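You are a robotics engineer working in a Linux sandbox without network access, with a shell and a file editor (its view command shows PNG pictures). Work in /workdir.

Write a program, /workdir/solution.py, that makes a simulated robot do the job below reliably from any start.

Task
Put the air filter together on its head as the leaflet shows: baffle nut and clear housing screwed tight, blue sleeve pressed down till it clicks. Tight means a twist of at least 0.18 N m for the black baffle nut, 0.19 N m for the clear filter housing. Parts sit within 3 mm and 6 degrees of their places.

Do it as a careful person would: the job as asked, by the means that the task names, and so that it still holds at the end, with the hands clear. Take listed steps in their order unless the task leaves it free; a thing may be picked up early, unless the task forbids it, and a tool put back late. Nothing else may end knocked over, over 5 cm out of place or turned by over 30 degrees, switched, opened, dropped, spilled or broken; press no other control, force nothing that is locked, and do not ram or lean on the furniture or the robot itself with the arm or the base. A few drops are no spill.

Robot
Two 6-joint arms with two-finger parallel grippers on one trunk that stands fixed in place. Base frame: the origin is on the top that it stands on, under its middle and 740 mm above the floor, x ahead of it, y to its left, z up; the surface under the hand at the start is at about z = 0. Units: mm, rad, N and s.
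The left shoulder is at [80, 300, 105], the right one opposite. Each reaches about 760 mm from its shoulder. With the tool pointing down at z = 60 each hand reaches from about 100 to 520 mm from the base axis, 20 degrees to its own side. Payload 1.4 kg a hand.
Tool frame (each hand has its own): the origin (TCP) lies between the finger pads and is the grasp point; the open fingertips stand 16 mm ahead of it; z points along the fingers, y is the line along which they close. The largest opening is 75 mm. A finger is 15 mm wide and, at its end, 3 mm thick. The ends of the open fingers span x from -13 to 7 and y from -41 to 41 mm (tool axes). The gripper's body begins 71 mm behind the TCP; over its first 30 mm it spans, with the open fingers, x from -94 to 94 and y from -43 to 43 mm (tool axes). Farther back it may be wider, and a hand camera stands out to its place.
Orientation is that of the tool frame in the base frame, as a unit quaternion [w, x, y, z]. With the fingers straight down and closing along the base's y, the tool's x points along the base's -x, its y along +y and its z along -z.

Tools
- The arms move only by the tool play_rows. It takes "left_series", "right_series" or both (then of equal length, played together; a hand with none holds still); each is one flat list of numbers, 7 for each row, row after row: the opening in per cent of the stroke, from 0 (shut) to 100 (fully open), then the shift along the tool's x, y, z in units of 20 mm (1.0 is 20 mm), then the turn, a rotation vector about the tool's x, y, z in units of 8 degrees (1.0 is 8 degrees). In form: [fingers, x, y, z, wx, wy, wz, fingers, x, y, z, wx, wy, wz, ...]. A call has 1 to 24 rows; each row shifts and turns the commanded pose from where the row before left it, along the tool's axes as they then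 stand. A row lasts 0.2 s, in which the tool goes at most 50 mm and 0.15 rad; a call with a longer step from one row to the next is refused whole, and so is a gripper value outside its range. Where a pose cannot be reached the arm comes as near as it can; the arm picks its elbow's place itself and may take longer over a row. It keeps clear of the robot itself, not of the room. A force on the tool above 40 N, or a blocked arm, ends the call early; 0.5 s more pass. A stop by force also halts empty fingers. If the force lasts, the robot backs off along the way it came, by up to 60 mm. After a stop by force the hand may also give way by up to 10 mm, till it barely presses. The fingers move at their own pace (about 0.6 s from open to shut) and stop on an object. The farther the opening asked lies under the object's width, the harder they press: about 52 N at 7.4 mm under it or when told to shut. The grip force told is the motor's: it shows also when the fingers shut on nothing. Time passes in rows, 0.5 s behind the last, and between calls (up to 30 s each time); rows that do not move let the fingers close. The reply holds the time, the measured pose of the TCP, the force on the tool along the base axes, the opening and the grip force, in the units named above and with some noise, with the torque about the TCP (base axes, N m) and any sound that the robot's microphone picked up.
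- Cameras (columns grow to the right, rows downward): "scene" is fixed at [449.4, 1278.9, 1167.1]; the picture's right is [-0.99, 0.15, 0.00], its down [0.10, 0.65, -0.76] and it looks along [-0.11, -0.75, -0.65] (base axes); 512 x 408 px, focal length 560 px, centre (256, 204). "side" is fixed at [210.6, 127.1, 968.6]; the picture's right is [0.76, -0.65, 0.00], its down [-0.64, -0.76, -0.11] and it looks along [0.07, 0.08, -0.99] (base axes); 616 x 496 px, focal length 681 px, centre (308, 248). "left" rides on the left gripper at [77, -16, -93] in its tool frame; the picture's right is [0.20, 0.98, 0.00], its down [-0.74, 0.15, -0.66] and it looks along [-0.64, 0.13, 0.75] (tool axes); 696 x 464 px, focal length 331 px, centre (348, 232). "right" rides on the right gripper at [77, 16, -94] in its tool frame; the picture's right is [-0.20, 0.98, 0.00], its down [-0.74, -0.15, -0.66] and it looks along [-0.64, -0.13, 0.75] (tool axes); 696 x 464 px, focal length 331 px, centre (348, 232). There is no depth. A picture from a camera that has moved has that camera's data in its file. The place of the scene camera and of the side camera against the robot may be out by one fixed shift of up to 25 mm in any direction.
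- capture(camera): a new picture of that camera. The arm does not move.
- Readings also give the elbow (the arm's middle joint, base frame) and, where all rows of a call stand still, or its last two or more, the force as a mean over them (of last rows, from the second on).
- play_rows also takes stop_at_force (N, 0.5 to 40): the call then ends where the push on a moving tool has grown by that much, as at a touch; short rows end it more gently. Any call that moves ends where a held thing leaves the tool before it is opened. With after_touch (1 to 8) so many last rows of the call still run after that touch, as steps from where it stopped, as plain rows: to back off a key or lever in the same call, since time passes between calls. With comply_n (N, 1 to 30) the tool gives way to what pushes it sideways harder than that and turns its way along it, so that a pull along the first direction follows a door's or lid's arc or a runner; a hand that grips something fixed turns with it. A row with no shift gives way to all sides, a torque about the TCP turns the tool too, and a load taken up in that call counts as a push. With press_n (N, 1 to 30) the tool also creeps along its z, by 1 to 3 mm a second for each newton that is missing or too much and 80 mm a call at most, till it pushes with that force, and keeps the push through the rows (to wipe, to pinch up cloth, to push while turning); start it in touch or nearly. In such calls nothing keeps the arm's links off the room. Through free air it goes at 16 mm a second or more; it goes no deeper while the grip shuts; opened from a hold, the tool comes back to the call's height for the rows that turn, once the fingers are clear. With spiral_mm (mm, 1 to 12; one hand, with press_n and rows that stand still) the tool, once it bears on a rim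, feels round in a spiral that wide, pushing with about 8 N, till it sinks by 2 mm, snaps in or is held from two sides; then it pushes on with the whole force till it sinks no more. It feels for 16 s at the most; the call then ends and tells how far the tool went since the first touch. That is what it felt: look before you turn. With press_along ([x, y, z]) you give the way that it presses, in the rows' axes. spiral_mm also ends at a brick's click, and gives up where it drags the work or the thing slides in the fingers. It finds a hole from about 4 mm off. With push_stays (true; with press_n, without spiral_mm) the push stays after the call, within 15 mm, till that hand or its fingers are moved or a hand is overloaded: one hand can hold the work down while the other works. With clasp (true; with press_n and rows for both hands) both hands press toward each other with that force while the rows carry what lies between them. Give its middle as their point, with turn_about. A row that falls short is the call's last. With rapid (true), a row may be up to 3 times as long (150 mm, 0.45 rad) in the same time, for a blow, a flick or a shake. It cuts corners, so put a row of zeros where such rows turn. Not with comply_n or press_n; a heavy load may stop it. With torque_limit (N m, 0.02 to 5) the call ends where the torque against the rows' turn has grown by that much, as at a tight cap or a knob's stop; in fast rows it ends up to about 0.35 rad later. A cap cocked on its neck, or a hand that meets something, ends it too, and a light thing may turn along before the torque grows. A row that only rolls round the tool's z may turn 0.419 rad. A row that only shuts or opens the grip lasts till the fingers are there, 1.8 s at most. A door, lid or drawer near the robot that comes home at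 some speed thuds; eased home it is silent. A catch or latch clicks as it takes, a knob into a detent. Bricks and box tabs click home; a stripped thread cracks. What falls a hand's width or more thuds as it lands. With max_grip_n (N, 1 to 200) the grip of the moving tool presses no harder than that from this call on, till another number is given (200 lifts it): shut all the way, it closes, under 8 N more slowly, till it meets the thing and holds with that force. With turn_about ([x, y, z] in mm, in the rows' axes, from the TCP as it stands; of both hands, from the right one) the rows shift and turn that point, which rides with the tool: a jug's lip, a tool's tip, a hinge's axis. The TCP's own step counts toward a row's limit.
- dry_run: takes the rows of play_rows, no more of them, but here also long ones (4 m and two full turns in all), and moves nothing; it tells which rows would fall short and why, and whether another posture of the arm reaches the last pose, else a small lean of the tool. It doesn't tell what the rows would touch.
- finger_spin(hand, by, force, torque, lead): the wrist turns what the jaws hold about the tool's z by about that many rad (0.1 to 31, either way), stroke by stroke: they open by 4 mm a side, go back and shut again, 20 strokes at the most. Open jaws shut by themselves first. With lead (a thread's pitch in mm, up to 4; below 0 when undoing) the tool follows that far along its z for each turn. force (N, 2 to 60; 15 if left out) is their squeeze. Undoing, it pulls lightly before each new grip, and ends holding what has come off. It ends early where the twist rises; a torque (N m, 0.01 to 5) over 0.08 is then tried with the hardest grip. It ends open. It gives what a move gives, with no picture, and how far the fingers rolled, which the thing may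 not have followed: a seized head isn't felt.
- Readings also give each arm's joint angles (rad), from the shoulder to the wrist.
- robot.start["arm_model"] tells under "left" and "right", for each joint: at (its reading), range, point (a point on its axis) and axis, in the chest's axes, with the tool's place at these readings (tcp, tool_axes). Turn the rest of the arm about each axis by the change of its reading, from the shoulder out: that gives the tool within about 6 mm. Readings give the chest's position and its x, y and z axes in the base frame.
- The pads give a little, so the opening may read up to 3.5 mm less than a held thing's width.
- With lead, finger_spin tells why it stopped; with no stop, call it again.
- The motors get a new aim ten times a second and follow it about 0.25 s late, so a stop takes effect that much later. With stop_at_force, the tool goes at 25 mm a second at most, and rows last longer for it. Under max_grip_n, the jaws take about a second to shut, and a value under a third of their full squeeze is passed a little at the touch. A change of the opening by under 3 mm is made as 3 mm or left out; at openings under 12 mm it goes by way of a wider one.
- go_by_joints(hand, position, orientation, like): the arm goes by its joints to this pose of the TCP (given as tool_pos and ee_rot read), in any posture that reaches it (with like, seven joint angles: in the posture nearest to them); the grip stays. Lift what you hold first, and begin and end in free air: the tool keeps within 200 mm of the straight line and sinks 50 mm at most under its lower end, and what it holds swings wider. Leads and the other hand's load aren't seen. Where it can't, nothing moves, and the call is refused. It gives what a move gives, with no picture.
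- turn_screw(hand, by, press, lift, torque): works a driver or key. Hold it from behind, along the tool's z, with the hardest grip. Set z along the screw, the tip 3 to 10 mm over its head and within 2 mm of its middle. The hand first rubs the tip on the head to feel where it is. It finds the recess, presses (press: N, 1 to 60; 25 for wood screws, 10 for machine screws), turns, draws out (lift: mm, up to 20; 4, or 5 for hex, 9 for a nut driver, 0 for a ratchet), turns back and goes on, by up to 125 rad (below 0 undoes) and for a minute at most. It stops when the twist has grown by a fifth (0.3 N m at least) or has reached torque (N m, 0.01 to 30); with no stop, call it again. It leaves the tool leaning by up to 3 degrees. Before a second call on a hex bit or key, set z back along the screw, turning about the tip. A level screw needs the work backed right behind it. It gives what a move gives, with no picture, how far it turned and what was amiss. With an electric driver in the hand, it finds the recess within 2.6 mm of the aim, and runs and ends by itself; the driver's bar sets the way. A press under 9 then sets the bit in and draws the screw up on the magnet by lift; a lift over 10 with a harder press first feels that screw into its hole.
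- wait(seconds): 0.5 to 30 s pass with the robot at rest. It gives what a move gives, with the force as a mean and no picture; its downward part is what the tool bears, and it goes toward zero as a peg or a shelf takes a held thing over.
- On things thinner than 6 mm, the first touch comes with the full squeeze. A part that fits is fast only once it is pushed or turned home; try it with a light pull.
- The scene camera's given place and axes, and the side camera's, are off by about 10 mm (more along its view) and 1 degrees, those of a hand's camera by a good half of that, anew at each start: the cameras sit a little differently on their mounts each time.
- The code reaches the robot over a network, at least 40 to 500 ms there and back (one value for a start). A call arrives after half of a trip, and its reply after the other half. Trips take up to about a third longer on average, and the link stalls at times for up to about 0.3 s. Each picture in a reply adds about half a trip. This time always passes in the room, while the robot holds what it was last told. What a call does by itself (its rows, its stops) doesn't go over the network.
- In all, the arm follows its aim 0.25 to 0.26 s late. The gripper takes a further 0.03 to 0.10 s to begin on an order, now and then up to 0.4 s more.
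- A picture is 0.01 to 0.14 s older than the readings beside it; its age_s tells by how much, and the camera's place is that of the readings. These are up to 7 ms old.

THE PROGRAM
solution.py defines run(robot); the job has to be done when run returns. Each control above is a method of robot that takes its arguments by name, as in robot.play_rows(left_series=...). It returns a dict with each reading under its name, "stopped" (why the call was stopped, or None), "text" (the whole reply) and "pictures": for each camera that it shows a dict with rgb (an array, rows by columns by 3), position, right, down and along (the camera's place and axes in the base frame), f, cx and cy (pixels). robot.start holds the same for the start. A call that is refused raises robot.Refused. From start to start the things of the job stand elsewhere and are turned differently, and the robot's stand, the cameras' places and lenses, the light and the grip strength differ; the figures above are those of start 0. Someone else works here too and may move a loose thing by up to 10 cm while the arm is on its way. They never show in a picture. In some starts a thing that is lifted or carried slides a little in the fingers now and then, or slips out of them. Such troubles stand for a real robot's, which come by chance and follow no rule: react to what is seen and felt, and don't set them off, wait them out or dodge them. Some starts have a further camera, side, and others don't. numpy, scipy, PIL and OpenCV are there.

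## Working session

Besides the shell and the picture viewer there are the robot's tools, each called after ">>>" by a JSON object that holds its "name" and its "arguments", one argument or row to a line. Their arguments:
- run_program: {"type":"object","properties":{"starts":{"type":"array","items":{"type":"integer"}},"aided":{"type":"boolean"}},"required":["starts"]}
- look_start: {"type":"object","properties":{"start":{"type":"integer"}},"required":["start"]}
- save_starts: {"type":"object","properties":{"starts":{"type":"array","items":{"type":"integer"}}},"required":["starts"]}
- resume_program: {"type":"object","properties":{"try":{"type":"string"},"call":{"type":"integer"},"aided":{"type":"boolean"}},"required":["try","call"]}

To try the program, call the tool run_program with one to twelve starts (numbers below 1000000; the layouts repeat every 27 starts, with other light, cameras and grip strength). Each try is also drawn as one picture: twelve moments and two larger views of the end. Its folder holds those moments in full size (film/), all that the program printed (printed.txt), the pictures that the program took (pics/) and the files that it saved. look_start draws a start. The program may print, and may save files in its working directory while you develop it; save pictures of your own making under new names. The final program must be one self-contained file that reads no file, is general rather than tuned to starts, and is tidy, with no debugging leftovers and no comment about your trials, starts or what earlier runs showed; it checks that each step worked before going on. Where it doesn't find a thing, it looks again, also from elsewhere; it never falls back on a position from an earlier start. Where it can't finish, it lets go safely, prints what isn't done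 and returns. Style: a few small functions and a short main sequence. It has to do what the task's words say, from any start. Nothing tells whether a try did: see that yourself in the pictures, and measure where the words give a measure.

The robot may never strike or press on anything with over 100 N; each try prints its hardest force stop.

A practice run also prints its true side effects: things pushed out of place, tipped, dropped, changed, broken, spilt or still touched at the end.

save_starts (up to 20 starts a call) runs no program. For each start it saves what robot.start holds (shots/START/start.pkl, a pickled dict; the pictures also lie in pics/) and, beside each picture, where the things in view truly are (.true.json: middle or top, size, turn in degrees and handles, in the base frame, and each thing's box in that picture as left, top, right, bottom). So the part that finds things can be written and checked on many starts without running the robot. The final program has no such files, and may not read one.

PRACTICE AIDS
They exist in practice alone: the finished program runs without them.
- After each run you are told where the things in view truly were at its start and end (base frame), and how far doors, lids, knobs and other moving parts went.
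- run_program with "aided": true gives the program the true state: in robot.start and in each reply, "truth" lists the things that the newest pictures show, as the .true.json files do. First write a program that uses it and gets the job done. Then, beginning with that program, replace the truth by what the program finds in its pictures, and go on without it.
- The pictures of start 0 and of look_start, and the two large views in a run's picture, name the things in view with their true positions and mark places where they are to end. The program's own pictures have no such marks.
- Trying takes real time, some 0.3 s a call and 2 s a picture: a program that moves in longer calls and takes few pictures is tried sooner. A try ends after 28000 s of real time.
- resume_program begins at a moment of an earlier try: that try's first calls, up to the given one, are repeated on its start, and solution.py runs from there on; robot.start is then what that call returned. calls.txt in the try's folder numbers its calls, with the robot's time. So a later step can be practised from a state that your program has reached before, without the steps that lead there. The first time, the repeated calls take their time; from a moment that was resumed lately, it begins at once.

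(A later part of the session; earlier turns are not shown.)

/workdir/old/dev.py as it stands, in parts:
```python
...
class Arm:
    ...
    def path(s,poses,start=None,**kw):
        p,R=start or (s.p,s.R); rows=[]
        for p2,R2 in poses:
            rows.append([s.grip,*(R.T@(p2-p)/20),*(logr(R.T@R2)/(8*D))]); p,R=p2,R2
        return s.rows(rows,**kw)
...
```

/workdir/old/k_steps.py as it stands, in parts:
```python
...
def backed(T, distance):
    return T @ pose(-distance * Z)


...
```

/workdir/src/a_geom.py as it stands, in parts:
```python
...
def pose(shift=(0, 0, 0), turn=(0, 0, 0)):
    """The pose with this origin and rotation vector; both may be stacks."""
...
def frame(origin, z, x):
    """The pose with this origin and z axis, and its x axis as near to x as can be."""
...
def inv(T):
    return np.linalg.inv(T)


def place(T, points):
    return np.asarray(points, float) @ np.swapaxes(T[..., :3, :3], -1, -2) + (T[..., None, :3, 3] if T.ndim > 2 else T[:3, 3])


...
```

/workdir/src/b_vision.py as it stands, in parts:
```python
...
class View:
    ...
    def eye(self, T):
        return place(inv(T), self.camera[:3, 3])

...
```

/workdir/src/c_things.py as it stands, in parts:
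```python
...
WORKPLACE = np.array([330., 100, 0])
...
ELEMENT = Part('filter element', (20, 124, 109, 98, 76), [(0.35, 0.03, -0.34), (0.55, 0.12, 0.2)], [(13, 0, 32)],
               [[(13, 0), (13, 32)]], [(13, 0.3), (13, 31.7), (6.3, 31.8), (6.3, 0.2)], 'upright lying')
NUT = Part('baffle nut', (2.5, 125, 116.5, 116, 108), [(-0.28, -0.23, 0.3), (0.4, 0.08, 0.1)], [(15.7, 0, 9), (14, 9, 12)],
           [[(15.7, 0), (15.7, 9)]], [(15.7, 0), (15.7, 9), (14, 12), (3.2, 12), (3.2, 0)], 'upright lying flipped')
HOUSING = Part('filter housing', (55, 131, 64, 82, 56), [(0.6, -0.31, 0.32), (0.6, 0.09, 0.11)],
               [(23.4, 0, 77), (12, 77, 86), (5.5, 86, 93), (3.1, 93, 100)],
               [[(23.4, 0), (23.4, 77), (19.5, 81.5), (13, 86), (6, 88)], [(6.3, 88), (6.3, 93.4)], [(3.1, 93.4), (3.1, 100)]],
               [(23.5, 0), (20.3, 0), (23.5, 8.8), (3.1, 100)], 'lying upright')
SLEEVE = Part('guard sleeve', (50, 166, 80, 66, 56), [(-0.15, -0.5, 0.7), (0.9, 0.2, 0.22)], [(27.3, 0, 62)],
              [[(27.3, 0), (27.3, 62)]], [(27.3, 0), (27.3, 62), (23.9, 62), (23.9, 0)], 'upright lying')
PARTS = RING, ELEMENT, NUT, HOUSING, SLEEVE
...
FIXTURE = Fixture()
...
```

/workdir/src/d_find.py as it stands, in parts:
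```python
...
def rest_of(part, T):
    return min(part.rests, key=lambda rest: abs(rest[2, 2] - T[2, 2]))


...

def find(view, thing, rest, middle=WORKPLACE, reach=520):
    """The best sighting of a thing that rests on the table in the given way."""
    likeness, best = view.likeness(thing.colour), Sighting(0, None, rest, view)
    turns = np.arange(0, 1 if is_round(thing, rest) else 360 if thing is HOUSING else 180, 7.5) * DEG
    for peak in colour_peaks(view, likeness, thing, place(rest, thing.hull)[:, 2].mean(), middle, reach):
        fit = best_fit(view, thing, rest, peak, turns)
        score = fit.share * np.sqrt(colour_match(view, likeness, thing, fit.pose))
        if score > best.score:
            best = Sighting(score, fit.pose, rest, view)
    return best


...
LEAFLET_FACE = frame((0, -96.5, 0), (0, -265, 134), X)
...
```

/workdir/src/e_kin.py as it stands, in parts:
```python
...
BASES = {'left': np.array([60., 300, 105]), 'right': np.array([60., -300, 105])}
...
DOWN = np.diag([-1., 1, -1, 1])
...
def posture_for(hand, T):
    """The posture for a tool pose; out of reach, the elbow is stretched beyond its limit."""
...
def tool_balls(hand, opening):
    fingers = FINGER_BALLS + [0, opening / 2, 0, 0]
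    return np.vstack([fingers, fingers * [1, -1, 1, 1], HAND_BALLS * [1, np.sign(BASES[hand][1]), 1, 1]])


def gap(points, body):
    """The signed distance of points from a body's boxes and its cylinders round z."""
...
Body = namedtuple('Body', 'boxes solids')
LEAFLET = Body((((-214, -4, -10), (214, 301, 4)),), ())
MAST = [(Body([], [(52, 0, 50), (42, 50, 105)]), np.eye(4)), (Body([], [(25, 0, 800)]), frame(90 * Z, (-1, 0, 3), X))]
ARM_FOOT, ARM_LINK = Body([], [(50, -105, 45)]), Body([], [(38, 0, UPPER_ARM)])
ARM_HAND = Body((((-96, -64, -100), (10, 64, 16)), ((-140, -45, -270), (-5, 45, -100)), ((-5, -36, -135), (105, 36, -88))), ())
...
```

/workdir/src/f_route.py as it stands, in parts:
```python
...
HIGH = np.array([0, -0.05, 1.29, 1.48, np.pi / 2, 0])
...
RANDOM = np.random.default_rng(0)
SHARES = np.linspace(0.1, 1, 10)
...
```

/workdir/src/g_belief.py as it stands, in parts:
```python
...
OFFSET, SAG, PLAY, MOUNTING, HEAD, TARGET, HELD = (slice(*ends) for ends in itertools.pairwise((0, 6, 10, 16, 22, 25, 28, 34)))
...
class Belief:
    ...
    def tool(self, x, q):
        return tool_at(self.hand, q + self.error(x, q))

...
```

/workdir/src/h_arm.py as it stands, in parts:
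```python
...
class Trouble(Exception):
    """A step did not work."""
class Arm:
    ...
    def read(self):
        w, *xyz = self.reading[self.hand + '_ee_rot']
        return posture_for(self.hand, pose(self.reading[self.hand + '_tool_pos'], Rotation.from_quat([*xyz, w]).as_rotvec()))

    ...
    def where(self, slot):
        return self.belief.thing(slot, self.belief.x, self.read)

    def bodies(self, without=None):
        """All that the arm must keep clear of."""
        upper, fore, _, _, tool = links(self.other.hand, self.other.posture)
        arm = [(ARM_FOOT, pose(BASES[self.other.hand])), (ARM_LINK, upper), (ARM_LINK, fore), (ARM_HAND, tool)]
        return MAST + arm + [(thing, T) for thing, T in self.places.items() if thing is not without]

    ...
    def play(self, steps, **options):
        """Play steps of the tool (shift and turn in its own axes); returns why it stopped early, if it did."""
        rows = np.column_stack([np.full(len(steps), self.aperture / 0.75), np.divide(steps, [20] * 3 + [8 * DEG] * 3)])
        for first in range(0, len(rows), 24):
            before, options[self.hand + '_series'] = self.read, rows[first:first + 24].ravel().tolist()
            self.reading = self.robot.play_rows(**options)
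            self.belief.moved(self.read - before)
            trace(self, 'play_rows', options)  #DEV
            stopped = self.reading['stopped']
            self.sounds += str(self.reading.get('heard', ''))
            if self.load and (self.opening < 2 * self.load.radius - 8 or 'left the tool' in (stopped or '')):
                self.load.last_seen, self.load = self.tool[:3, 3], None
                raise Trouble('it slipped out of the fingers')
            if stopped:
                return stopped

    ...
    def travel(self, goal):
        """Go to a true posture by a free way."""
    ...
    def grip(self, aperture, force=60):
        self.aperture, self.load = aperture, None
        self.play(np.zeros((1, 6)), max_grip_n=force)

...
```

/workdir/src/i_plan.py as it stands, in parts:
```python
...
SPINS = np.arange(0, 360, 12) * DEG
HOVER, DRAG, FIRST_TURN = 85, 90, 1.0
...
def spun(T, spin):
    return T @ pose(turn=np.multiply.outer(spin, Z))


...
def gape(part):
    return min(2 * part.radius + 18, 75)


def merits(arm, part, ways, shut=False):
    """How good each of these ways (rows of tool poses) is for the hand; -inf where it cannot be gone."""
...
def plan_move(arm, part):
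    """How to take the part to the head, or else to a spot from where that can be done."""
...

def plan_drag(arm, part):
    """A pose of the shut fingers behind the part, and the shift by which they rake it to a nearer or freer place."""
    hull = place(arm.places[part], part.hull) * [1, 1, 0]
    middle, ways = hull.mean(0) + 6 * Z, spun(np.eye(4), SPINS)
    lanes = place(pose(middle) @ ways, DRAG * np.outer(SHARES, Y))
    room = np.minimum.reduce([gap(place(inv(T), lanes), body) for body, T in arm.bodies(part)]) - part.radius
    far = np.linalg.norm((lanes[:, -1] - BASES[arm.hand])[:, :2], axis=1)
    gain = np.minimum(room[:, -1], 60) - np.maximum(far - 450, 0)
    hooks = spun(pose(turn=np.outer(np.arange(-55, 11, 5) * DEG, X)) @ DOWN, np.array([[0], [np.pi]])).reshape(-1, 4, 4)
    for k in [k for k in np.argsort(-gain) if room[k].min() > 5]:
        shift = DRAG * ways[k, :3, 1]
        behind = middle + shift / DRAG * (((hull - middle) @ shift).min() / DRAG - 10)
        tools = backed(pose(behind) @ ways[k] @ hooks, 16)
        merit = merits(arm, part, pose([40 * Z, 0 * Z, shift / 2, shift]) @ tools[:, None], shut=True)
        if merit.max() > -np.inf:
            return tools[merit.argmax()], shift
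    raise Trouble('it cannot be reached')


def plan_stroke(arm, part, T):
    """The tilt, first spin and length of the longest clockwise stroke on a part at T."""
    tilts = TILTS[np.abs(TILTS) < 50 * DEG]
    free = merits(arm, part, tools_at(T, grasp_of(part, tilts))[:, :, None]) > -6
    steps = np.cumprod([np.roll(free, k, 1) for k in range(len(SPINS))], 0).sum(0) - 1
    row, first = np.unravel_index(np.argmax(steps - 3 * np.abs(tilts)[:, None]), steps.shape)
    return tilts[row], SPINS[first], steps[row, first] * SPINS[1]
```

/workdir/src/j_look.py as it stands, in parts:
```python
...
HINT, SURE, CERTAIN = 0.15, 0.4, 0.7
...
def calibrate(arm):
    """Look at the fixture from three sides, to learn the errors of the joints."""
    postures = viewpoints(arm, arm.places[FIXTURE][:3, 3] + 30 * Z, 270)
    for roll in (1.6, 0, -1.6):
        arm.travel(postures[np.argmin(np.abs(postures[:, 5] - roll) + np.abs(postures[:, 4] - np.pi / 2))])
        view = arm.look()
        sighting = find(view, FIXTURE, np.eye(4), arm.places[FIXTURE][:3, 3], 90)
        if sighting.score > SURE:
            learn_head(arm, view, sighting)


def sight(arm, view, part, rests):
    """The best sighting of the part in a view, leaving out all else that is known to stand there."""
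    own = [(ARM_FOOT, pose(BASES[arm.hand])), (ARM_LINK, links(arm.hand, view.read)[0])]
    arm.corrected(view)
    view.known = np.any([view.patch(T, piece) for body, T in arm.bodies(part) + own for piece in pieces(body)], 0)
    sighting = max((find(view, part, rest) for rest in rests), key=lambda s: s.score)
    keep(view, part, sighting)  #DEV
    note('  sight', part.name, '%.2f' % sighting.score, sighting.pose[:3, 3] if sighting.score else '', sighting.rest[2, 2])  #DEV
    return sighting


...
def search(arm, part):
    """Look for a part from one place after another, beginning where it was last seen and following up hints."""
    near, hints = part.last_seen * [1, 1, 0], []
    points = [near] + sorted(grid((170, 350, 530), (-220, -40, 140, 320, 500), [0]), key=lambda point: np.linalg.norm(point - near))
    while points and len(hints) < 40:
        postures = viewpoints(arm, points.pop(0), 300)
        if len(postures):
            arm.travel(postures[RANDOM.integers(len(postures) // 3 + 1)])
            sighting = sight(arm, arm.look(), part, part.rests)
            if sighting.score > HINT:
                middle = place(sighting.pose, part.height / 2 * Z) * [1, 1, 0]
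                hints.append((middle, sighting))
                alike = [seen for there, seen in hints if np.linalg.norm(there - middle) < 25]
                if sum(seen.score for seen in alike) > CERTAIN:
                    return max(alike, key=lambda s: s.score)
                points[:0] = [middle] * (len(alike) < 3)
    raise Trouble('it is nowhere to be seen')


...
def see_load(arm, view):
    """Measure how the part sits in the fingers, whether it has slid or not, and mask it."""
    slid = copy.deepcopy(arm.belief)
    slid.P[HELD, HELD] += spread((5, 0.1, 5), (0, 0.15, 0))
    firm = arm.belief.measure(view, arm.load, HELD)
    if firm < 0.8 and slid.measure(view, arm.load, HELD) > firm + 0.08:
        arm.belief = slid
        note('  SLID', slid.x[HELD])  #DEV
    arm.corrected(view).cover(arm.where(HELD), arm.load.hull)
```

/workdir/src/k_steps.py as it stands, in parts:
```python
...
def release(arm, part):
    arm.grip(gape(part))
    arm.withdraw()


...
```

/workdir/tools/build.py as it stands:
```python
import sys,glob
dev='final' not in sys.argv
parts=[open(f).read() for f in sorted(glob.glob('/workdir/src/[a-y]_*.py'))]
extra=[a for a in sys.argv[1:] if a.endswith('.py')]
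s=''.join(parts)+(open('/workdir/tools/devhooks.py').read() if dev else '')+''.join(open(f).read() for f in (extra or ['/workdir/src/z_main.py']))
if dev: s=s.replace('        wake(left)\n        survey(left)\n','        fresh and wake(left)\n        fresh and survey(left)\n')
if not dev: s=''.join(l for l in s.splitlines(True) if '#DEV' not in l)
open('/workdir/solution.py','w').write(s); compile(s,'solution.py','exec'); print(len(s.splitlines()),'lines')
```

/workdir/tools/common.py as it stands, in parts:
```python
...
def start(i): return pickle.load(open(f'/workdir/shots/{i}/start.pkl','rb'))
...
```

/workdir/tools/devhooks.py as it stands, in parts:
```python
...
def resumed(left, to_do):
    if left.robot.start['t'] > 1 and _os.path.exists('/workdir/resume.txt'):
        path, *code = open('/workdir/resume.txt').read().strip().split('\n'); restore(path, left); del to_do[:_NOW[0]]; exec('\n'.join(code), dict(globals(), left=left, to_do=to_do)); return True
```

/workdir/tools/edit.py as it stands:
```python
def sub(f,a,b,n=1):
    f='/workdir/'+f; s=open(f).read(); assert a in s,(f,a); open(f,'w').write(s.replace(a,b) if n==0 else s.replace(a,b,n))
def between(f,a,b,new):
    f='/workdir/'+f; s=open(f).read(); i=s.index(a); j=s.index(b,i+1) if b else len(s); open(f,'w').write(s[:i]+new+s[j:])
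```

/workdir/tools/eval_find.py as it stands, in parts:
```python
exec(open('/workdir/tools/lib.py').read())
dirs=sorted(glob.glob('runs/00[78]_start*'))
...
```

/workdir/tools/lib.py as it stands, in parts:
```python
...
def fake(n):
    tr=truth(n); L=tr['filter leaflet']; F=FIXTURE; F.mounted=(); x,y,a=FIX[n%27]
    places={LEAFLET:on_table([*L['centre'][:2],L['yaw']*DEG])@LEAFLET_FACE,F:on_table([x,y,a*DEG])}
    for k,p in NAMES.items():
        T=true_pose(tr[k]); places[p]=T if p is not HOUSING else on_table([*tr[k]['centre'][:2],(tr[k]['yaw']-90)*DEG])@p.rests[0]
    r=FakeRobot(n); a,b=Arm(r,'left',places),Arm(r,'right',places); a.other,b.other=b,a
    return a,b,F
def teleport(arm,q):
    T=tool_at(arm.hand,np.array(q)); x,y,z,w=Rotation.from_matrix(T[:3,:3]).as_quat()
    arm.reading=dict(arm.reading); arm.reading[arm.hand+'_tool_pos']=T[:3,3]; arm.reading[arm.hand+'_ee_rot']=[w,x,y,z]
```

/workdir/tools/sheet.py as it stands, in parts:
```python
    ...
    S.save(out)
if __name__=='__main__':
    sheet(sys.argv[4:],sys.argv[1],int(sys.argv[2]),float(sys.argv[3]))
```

View /workdir/view/s.png

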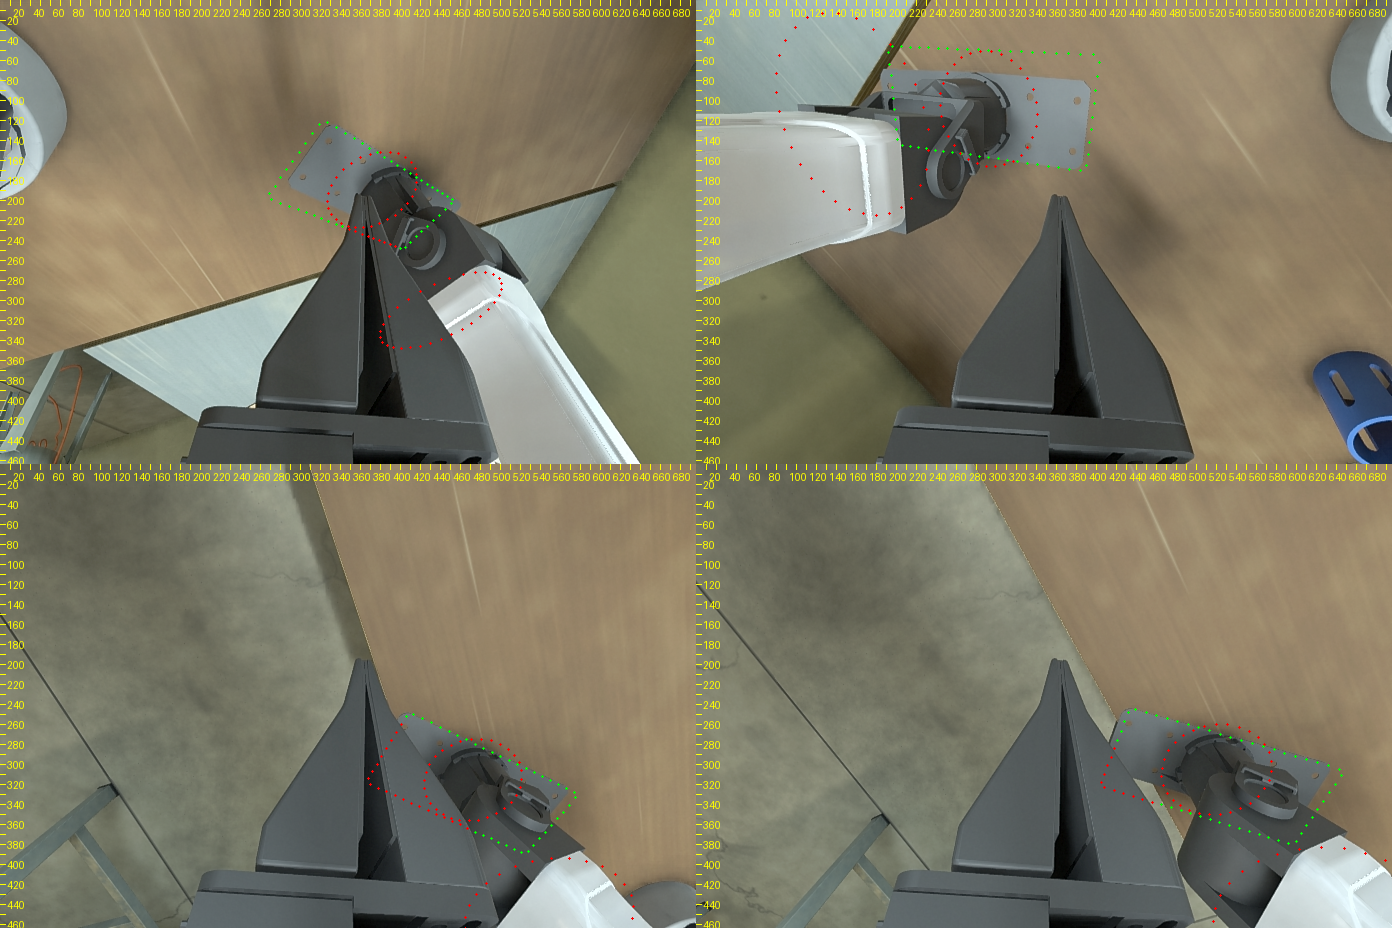

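```bash
cd /workdir; cat > /tmp/p1.py <<'EOF'
exec(open('/workdir/tools/edit.py').read())
sub('src/e_kin.py',"Body([], [(50, -105, 45)])","Body([((-40, -104, -105), (40, 104, -101))], [(50, -105, 45)])")
sub('src/d_find.py',"def find(view, thing, rest, middle=WORKPLACE, reach=520):","def find(view, thing, rest, reach=520, middle=WORKPLACE):")
sub('src/j_look.py',"np.eye(4), arm.places[FIXTURE][:3, 3], 90)","np.eye(4), 90, arm.places[FIXTURE][:3, 3])")
sub('src/j_look.py',"(find(view, part, rest) for rest","(find(view, part, rest, 520 + 40 * min(arm.setbacks, 6)) for rest")
between('src/j_look.py',"                alike = [seen","    raise Trouble('it is nowhere",'''                alike = sorted((seen for there, seen in hints if np.linalg.norm(there - middle) < 25), key=lambda s: -s.score)
                if alike[0].score > SURE and sum(seen.score for seen in alike) > CERTAIN:
                    return alike[0]
                points[:0] = [middle] * (len(alike) < 4)
''')
sub('src/j_look.py',"> firm + 0.08:\n","> firm + 0.08 and slid.x[HELD][:3] @ arm.where(HELD)[2, :3] < 5:\n")
sub('src/h_arm.py',"            if stopped:\n","""            if "robot's body" in self.reading['text']:
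                raise Trouble('the trunk is in the way')
            if stopped:
""")
between('src/i_plan.py','def plan_drag','def plan_stroke','''def plan_drag(arm, part):
    """A pose of the shut fingers behind the part, and the shift by which they rake it to a nearer or freer place."""
    T, fingers = arm.places[part], tool_balls(arm.hand, 0)
    hull, ways = place(T, part.hull) * [1, 1, 0], spun(np.eye(4), SPINS)
    middle = hull.mean(0) + 6 * Z
    lanes = place(pose(middle) @ ways, DRAG * np.outer(np.r_[0, SHARES], Y))
    room = np.minimum.reduce([gap(place(inv(B), lanes), body) for body, B in arm.bodies(part)]) - part.radius
    far = np.linalg.norm((lanes[:, -1] - BASES[arm.hand])[:, :2], axis=1)
    gain = np.minimum(room[:, -1], 60) - np.maximum(far - 450, 0) + RANDOM.normal(0, 2 * arm.setbacks, len(far))
    hooks = pose(turn=RANDOM.uniform((-1, -0.7, 0), (0.5, 0.7, 0), (600, 3))) @ spun(DOWN, RANDOM.choice(4, 600) * np.pi / 2)
    for k in [k for k in np.argsort(-gain) if room[k].min() >= min(5, room[k, 0])]:
        shift = DRAG * ways[k, :3, 1]
        behind = middle + shift / DRAG * (((hull - middle) @ shift).min() / DRAG - 12)
        tools = pose([40 * Z, 0 * Z, shift / 2, shift]) @ backed(pose(behind) @ ways[k] @ hooks, 16)[:, None]
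        apart = (gap(place(inv(T) @ tools[:, :2], fingers[:, :3]), part) - fingers[:, 3]).min((1, 2)) > 1
        merit = np.where(apart, merits(arm, part, tools, shut=True), -np.inf)
        if merit.max() > -np.inf:
            return tools[merit.argmax(), 1], shift
    raise Trouble('it cannot be reached')


''')
sub('src/k_steps.py',"""    arm.grip(gape(part))
    arm.travel(posture_for(arm.hand, backed(expected""","""    arm.grip(gape(part) + 14 * (part is NUT and expected[2, 2] == 0))
    arm.travel(posture_for(arm.hand, backed(expected""")
EOF
python3 /tmp/p1.py; cat > /tmp/t10.py <<'EOF'
exec(open('/workdir/tools/lib.py').read())
from multiprocessing import Pool
import time
def one(n):
    a,b,F=fake(n); teleport(a,HIGH); teleport(b,HIGH); out=f'{n:2d}'
    L=a.places[LEAFLET]@inv(LEAFLET_FACE)
    for part in (ELEMENT,HOUSING,SLEEVE):
        keep={p:a.places.pop(p) for p in PARTS[:PARTS.index(part)] if p in a.places}
        rest=rest_of(part,frame((0,0,0),X,Z)); u=RANDOM.uniform(-150,150)
        a.places[part]=L@pose((u,-96.5-part.radius*0.7,0))@rest
        t=time.time(); m=plan_move(a,part); out+=f' | {a.places[part][:2,3].round()} {m.merit:.1f}'
        if m.merit==-np.inf:
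            try: T,s=plan_drag(a,part); out+=' drag %s tool %s'%((inv(L)[:3,:3]@s)[:2].round(),T[:3,2].round(1))
            except Trouble: out+=' NONE'
        out+=' %.0fs'%(time.time()-t)
    return out
if __name__=='__main__':
    for r in Pool(2).imap(one,range(0,27,2)): print(r)
    a,b,F=fake(26); teleport(a,HIGH); teleport(b,HIGH); print(plan_drag(a,NUT))
EOF
python3 /tmp/t10.py; python3 /tmp/t1.py "range(27)"
```

```text
 0 | [386.  40.] -inf drag [-90.  -3.] tool [ 0.1 -0.2 -1. ] 1s | [533. 173.] -inf drag [-87. -22.] tool [ 0.4 -0.3 -0.9] 1s | [351.  23.] -inf drag [-87. -22.] tool [ 0.1 -0.3 -1. ] 0s
 2 | [392. -30.] -inf drag [-90.  -8.] tool [ 0.2 -0.4 -0.9] 1s | [546.  95.] -inf drag [-90.  -8.] tool [ 0.  -0.1 -1. ] 1s | [357. -44.] -inf drag [ 89. -11.] tool [ 0.2 -0.4 -0.9] 0s
 4 | [450. -12.] -inf drag [90. -8.] tool [ 0.5 -0.4 -0.8] 1s | [580. 139.] -inf drag [90. -8.] tool [ 0.3 -0.5 -0.8] 0s | [431. -17.] -inf drag [-89. -11.] tool [ 0.6 -0.3 -0.8] 0s
 6 | [368. -69.] -inf drag [90. -5.] tool [ 0.4 -0.5 -0.8] 1s | [504.  77.] -inf drag [90. -5.] tool [ 0.1 -0.2 -1. ] 0s | [349. -74.] -inf drag [-89. -14.] tool [ 0.4 -0.3 -0.8] 0s
 8 | [ 361. -152.] -inf drag [-90.  -8.] tool [ 0.4 -0.5 -0.8] 0s | [434. -57.] -inf drag [-86. -26.] tool [ 0.4 -0.5 -0.7] 0s | [ 342. -158.] -inf drag [-90.  -8.] tool [ 0.5 -0.3 -0.8] 0s
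10 | [333. -69.] -inf drag [90. -3.] tool [ 0.4 -0.4 -0.8] 1s | [414.  19.] -inf drag [-89. -16.] tool [ 0.4 -0.3 -0.9] 1s | [314. -73.] -inf drag [-89. -16.] tool [ 0.5 -0.3 -0.8] 0s
12 | [559. 113.] -inf drag [90. -8.] tool [ 0.4 -0.3 -0.9] 0s | [409. -37.] -inf drag [-89. -11.] tool [ 0.5 -0.3 -0.8] 0s | [519.  85.] -inf drag [90. -8.] tool [ 0.4 -0.2 -0.9] 0s
14 | [485.  32.] -inf drag [-90.  -5.] tool [ 0.3 -0.2 -0.9] 1s | [ 346. -129.] -inf drag [-87. -23.] tool [ 0.6 -0.2 -0.8] 0s | [447.   1.] -inf drag [-87. -23.] tool [ 0.5 -0.4 -0.8] 0s
16 | [388. -73.] -inf drag [-90.  -6.] tool [ 0.4 -0.4 -0.8] 1s | [557.  69.] -inf drag [-87. -25.] tool [ 0.3 -0.6 -0.7] 0s | [497.  26.] -inf drag [ 89. -13.] tool [ 0.3 -0.2 -0.9] 0s
18 | [389. -48.] -inf drag [90. -2.] tool [ 0.2 -0.3 -0.9] 1s | [545. 108.] -inf drag [90. -2.] tool [ 0.2 -0.3 -0.9] 0s | [490.  60.] -inf drag [ 88. -20.] tool [ 0.3 -0.1 -1. ] 0s
20 | [454.  33.] -inf drag [90. -3.] tool [ 0.2 -0.1 -1. ] 1s | [423.  14.] -inf drag [-89. -16.] tool [ 0.6 -0.3 -0.8] 0s | [427.  21.] -inf drag [ 87. -22.] tool [ 0.4 -0.3 -0.9] 0s
22 | [506.  17.] -inf drag [90. -2.] tool [ 0.3 -0.4 -0.9] 0s | [475.  -1.] -inf drag [-88. -17.] tool [ 0.3 -0.2 -0.9] 0s | [479.   6.] -inf drag [ 88. -20.] tool [ 0.1 -0.4 -0.9] 0s
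24 | [407. -40.] -inf drag [90. -3.] tool [ 0.4 -0.4 -0.8] 1s | [590. 147.] -inf drag [90. -3.] tool [ 0.4 -0.4 -0.8] 0s | [525.  88.] -inf drag [ 87. -22.] tool [ 0.3 -0.2 -0.9] 0s
26 | [404. -90.] -inf drag [90. -2.] tool [ 0.2 -0.3 -0.9] 0s | [ 656. -159.] -inf NONE 0s | [ 574. -131.] -inf NONE 0s
(array([[  0.26,   0.76,   0.6 , 709.84],
       [  0.87,   0.09,  -0.49,  71.89],
       [ -0.42,   0.65,  -0.63,  16.14],
       [  0.  ,   0.  ,   0.  ,   1.  ]]), array([-89.51,   9.41,   0.  ]))
 0 |  -3.2    7      |  -2.7    7      |  -2.5    7      (-7,252) |  -4.6   77      (-7,240) |  -3.9   22      (-7,240) 0s
 1 |  -3.2    7      |  -2.6    7      |  -2.6    7      (-7,252) |  -7.4  135 viaL (-7,240) |  -2.7   30      (-7,240) 0s
 2 |  -3.3    7      |  -2.6   15      |  -2.6    7      (0,228) |  -3.3   65      (0,228) |  -2.8   37      (-7,252) 0s
 3 |  -3.5   22      |  -2.6   15      |  -2.6   15      (0,240) |  -3.3   55      (0,240) |  -2.7   30      (0,240) 0s
 4 |  -3.3    7      |  -2.5   15      |  -2.7   22      (0,228) |  -5.3   77      (0,228) |  -2.7   30      (0,228) 0s
 5 |  -3.7   37      |  -3.2    7      |  -3.7   22      (0,240) |  -4.6   65      (0,240) |  -2.7   30      (0,240) 0s
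 6 |  -3.6    7      |  -2.5   15      |  -2.6   15      (0,240) |  -8.9   77      (0,240) |  -2.7   30      (0,240) 0s
 7 |  -3.3    7      |  -2.5   15      |  -2.6   15      (0,240) |  -4.2   77      (0,240) |  -2.7   30      (0,240) 0s
 8 |  -3.3    7      |  -2.5   15      |  -2.6    7      (0,240) |  -2.8  -45      (0,240) |  -2.7   30      (0,240) 0s
 9 |  -3.3    7      |  -2.6   15      |  -2.6   15      (0,240) |  -3.9   77      (0,240) |  -2.7   30      (0,240) 0s
10 |  -3.2    7      |  -2.5    7      |  -2.6    7      (0,240) |  -5.5   65      (0,240) |  -2.7   30      (0,240) 0s
11 |  -3.3   15      |  -2.9    7      |  -2.7   22      (0,228) |  -2.8  -45      (0,228) |  -2.7   30      (0,228) 0s
12 |  -3.3   15      |  -2.5   15      |  -2.6   15      (0,240) |  -9.9  115 viaL (0,240) |  -2.7   30      (0,240) 0s
13 |  -3.3   15      |  -2.5   15      |  -2.6    7      (0,240) |  -3.9  -55      (0,240) |  -2.7   30      (0,240) 0s
14 |  -3.3    7      |  -2.6   15      |  -2.6    7      (0,228) |  -3.9   65      (0,228) |  -2.7   30      (0,228) 0s
15 |  -3.3    7      |  -2.5   15      |  -3.9   -7      (0,240) |  -2.9   55      (-7,240) |  -2.7   30      (-7,240) 0s
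16 |  -3.3   15      |  -2.6   15      |  -2.6   15      (0,228) |  -3.9  -45      (0,228) |  -2.7   30      (0,228) 0s
17 |  -3.6   15      |  -2.5    7      |  -2.5    7      (0,240) |  -2.9  -55      (0,240) |  -2.7   30      (0,240) 0s
18 |  -3.3    7      |  -2.5   15      |  -2.6   15      (0,240) |  -2.8  -45      (0,240) |  -2.8   22      (0,240) 0s
19 |  -3.6   30      |  -2.5   15      |  -2.6   15      (0,240) |  -7.1  103 viaL (0,228) |  -2.7   30      (0,228) 0s
20 |  -3.3   15      |  -2.6   15      |  -2.6   15      (0,240) |  -6.8   90 viaL (0,240) |  -2.8   45      (0,240) 0s
21 |  -3.3    7      |  -2.5    7      |  -2.5    7      (-7,252) |  -2.9  -45      (-7,252) |  -2.7   30      (-7,252) 0s
22 |  -3.3    7      |  -2.5   15      |  -2.7   15      (0,228) |  -3.9   65      (0,228) |  -2.7   30      (-7,240) 0s
23 |  -3.3    7      |  -2.5   15      |  -2.5    7      (0,240) |  -3.9  -77      (-7,240) |  -3.1   22      (-7,240) 0s
24 |  -3.3   15      |  -2.5   15      |  -2.7   22      (0,228) |  -8.3  115 viaL (0,228) |  -2.7   30      (0,228) 0s
25 |  -3.3    7      |  -2.5   15      |  -2.6   15      (0,228) |  -2.8  -45      (0,228) |  -2.7   30      (0,228) 0s
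26 |  -3.5   22      |  -2.7   22      |  -inf    0 R     (37,144) |  -4.1   77      (22,144) |  -2.8   37      (30,156) 0s
```

```bash
cd /workdir; for s in 282 284 289; do grep -B1 "^DROPPED" runs/030_start$s/log.txt | grep -A1 "^#" | cut -c1-60; done; python3 tools/build.py; python3 - <<'EOF'
exec(open('/workdir/tools/edit.py').read())
sub('tools/devhooks.py',"""    if left.robot.start['t'] > 1 and _os.path.exists('/workdir/resume.txt'):
        path, *code = open('/workdir/resume.txt').read().strip().split('\\n');""","""    if left.robot.start['t'] > 1 and _os.path.exists('/workdir/resume.txt'):
        path, *code = min(open('/workdir/resume.txt').read().strip().split('\\n\\n'), key=lambda b: abs(float((b.split('#t=') + [0])[1]) - left.robot.start['t'])).split('\\n');""")
EOF
python3 tools/build.py
```

```text
#44 t=70 l play_r1 max_grip_n=45 [363.6 158.  147.5]  F -1.1
DROPPED swirl ring
--
#100 t=133 l play_r1 max_grip_n=45 [315.2  70.6 173.9]  F 1.
DROPPED filter element
#40 t=82 l play_r1 max_grip_n=45 [323.9 130.  145.6]  F 0.6 
DROPPED swirl ring
--
#102 t=172 l play_r1 max_grip_n=45 [323.8 128.1 155.8]  F 2.
DROPPED filter element
#41 t=65 l play_r1 max_grip_n=45 [462.6 224.9 149.1]  F -1.6
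DROPPED swirl ring
--
#95 t=121 l play_r1 max_grip_n=45 [364.7 159.3 161. ]  F 3.1
DROPPED filter element
--
#142 t=178 l play_r1 max_grip_n=45 [297.9 154.  163.2]  F 0.
DROPPED baffle nut
--
#308 t=506 l play_r1 max_grip_n=45 [406.3 247.1 160.2]  F 0.
DROPPED filter housing
1569 lines
1569 lines
```

```bash
cd /workdir; cat > resume.txt <<'EOF'
/workdir/runs/030_start282/ck_done_ring.pkl
del left.places[ELEMENT]; ELEMENT.last_seen = left.tool[:3, 3]; left.aperture = 0; del to_do[1:] #t=133

/workdir/runs/030_start284/ck_done_ring.pkl
del left.places[ELEMENT]; ELEMENT.last_seen = left.tool[:3, 3]; left.aperture = 0; del to_do[1:] #t=172

/workdir/runs/030_start289/ck_done_nut.pkl
del left.places[HOUSING]; HOUSING.last_seen = left.tool[:3, 3]; left.aperture = 0; del to_do[1:] #t=506
EOF
```

```text
(no output)
```

>>> {"name": "resume_program", "arguments": {
  "try": "030_start282",
  "call": 100,
  "aided": true
}}

```text
start 282: the program ran to its end; ended at 260 s after 76 calls; force stops 0; side effects: none; picture: runs/031_start282/film.png
truly, at the start (base frame, mm): white swirl ring middle [427.0, 79.0, 5.0], turned 45.0 degrees; bronze filter element middle [187.0, -44.0, 16.0], turned 16.0 degrees; black baffle nut middle [457.0, 290.0, 6.0], turned -15.0 degrees; clear filter housing middle [318.0, 55.0, 23.0], turned 79.0 degrees; blue guard sleeve middle [271.0, 349.0, 31.0], turned 51.0 degrees; filter leaflet middle [532.0, -71.0, 133.0], turned -133.0 degrees
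truly, at the end (base frame, mm): white swirl ring middle [359.0, 158.0, 71.0], turned 28.0 degrees; bronze filter element middle [359.0, 157.0, 92.0], turned 155.0 degrees; black baffle nut middle [457.0, 290.0, 6.0], turned -15.0 degrees; clear filter housing middle [318.0, 55.0, 23.0], turned 79.0 degrees; blue guard sleeve middle [271.0, 349.0, 31.0], turned 51.0 degrees; filter leaflet middle [532.0, -71.0, 133.0], turned -133.0 degrees
filter element: the trunk is in the way
```

>>> {"name": "resume_program", "arguments": {
  "try": "030_start284",
  "call": 102,
  "aided": true
}}

```text
start 284: the program ran to its end; ended at 508 s after 171 calls; force stops 0; side effects: none; picture: runs/032_start284/film.png
truly, at the start (base frame, mm): white swirl ring middle [364.0, 19.0, 5.0], turned -35.0 degrees; bronze filter element middle [442.0, 55.0, 16.0], turned 155.0 degrees; black baffle nut middle [215.0, 200.0, 6.0], turned -55.0 degrees; clear filter housing middle [285.0, -49.0, 23.0], turned 116.0 degrees; blue guard sleeve middle [518.0, 225.0, 31.0], turned 136.0 degrees; filter leaflet middle [471.0, -154.0, 133.0], turned -129.0 degrees; green pane middle [737.0, 571.0, 21.0], turned -135.0 degrees
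truly, at the end (base frame, mm): 
filter element: it cannot be reached
filter element: it cannot be reached
filter element: it is no longer in its place
filter element: it cannot be reached
filter element: it cannot be reached
filter element: it cannot be reached
filter element: it cannot be reached
filter element: it cannot be reached
filter element: it cannot be reached
filter element: it cannot be reached
filter element: it is nowhere to be seen
filter element: it is no longer in its place
filter element: it is no longer in its place
filter element: it cannot be reached
filter element: it is no longer in its place
Giving up, as the filter element could not be mounted. Not done: filter element
```

>>> {"name": "resume_program", "arguments": {
  "try": "030_start289",
  "call": 308,
  "aided": true
}}

```text
start 289: the program ran to its end; ended at 980 s after 262 calls; force stops 0; side effects: none; picture: runs/033_start289/film.png
truly, at the start (base frame, mm): white swirl ring middle [586.0, 350.0, 5.0], turned 128.0 degrees; bronze filter element middle [444.0, 259.0, 16.0], turned 9.0 degrees; black baffle nut middle [235.0, 167.0, 6.0], turned 160.0 degrees; clear filter housing middle [233.0, -99.0, 23.0], turned 45.0 degrees; blue guard sleeve middle [239.0, 48.0, 31.0], turned -25.0 degrees; filter leaflet middle [612.0, -28.0, 133.0], turned -131.0 degrees
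truly, at the end (base frame, mm): white swirl ring middle [359.0, 158.0, 71.0], turned 95.0 degrees; bronze filter element middle [359.0, 157.0, 92.0], turned 119.0 degrees; black baffle nut middle [359.0, 158.0, 114.0], turned -5.0 degrees; clear filter housing middle [679.0, 643.0, 23.0], turned -168.0 degrees; blue guard sleeve middle [239.0, 48.0, 31.0], turned -25.0 degrees; filter leaflet middle [612.0, -28.0, 133.0], turned -131.0 degrees
filter housing: it is nowhere to be seen
filter housing: it is nowhere to be seen
filter housing: it is nowhere to be seen
filter housing: it is nowhere to be seen
filter housing: it cannot be reached
filter housing: it cannot be reached
filter housing: it cannot be reached
filter housing: it cannot be reached
filter housing: it cannot be reached
filter housing: it cannot be reached
filter housing: it cannot be reached
filter housing: it cannot be reached
filter housing: it cannot be reached
filter housing: it cannot be reached
filter housing: it cannot be reached
filter housing: it cannot be reached
Giving up, as the filter housing could not be mounted. Not done: filter housing
```

```bash
cd /workdir; ls; ls runs | tail -20; wc -l src/*.py; cat resume.txt | head -20
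```

```text
old
pics
resume.txt
runs
shots
solution.py
src
start0
tools
view
028_start274
028_start275
028_start276
028_start277
028_start278
028_start279
028_start280
028_start281
029_start273
030_start282
030_start283
030_start284
030_start285
030_start286
030_start287
030_start288
030_start289
031_start282
032_start284
033_start289
   81 src/a_geom.py
  186 src/b_vision.py
  129 src/c_things.py
  127 src/d_find.py
  101 src/e_kin.py
   45 src/f_route.py
   78 src/g_belief.py
  142 src/h_arm.py
  123 src/i_plan.py
  179 src/j_look.py
  259 src/k_steps.py
   56 src/z_main.py
 1506 total
/workdir/runs/030_start282/ck_done_ring.pkl
del left.places[ELEMENT]; ELEMENT.last_seen = left.tool[:3, 3]; left.aperture = 0; del to_do[1:] #t=133

/workdir/runs/030_start284/ck_done_ring.pkl
del left.places[ELEMENT]; ELEMENT.last_seen = left.tool[:3, 3]; left.aperture = 0; del to_do[1:] #t=172

/workdir/runs/030_start289/ck_done_nut.pkl
del left.places[HOUSING]; HOUSING.last_seen = left.tool[:3, 3]; left.aperture = 0; del to_do[1:] #t=506
```

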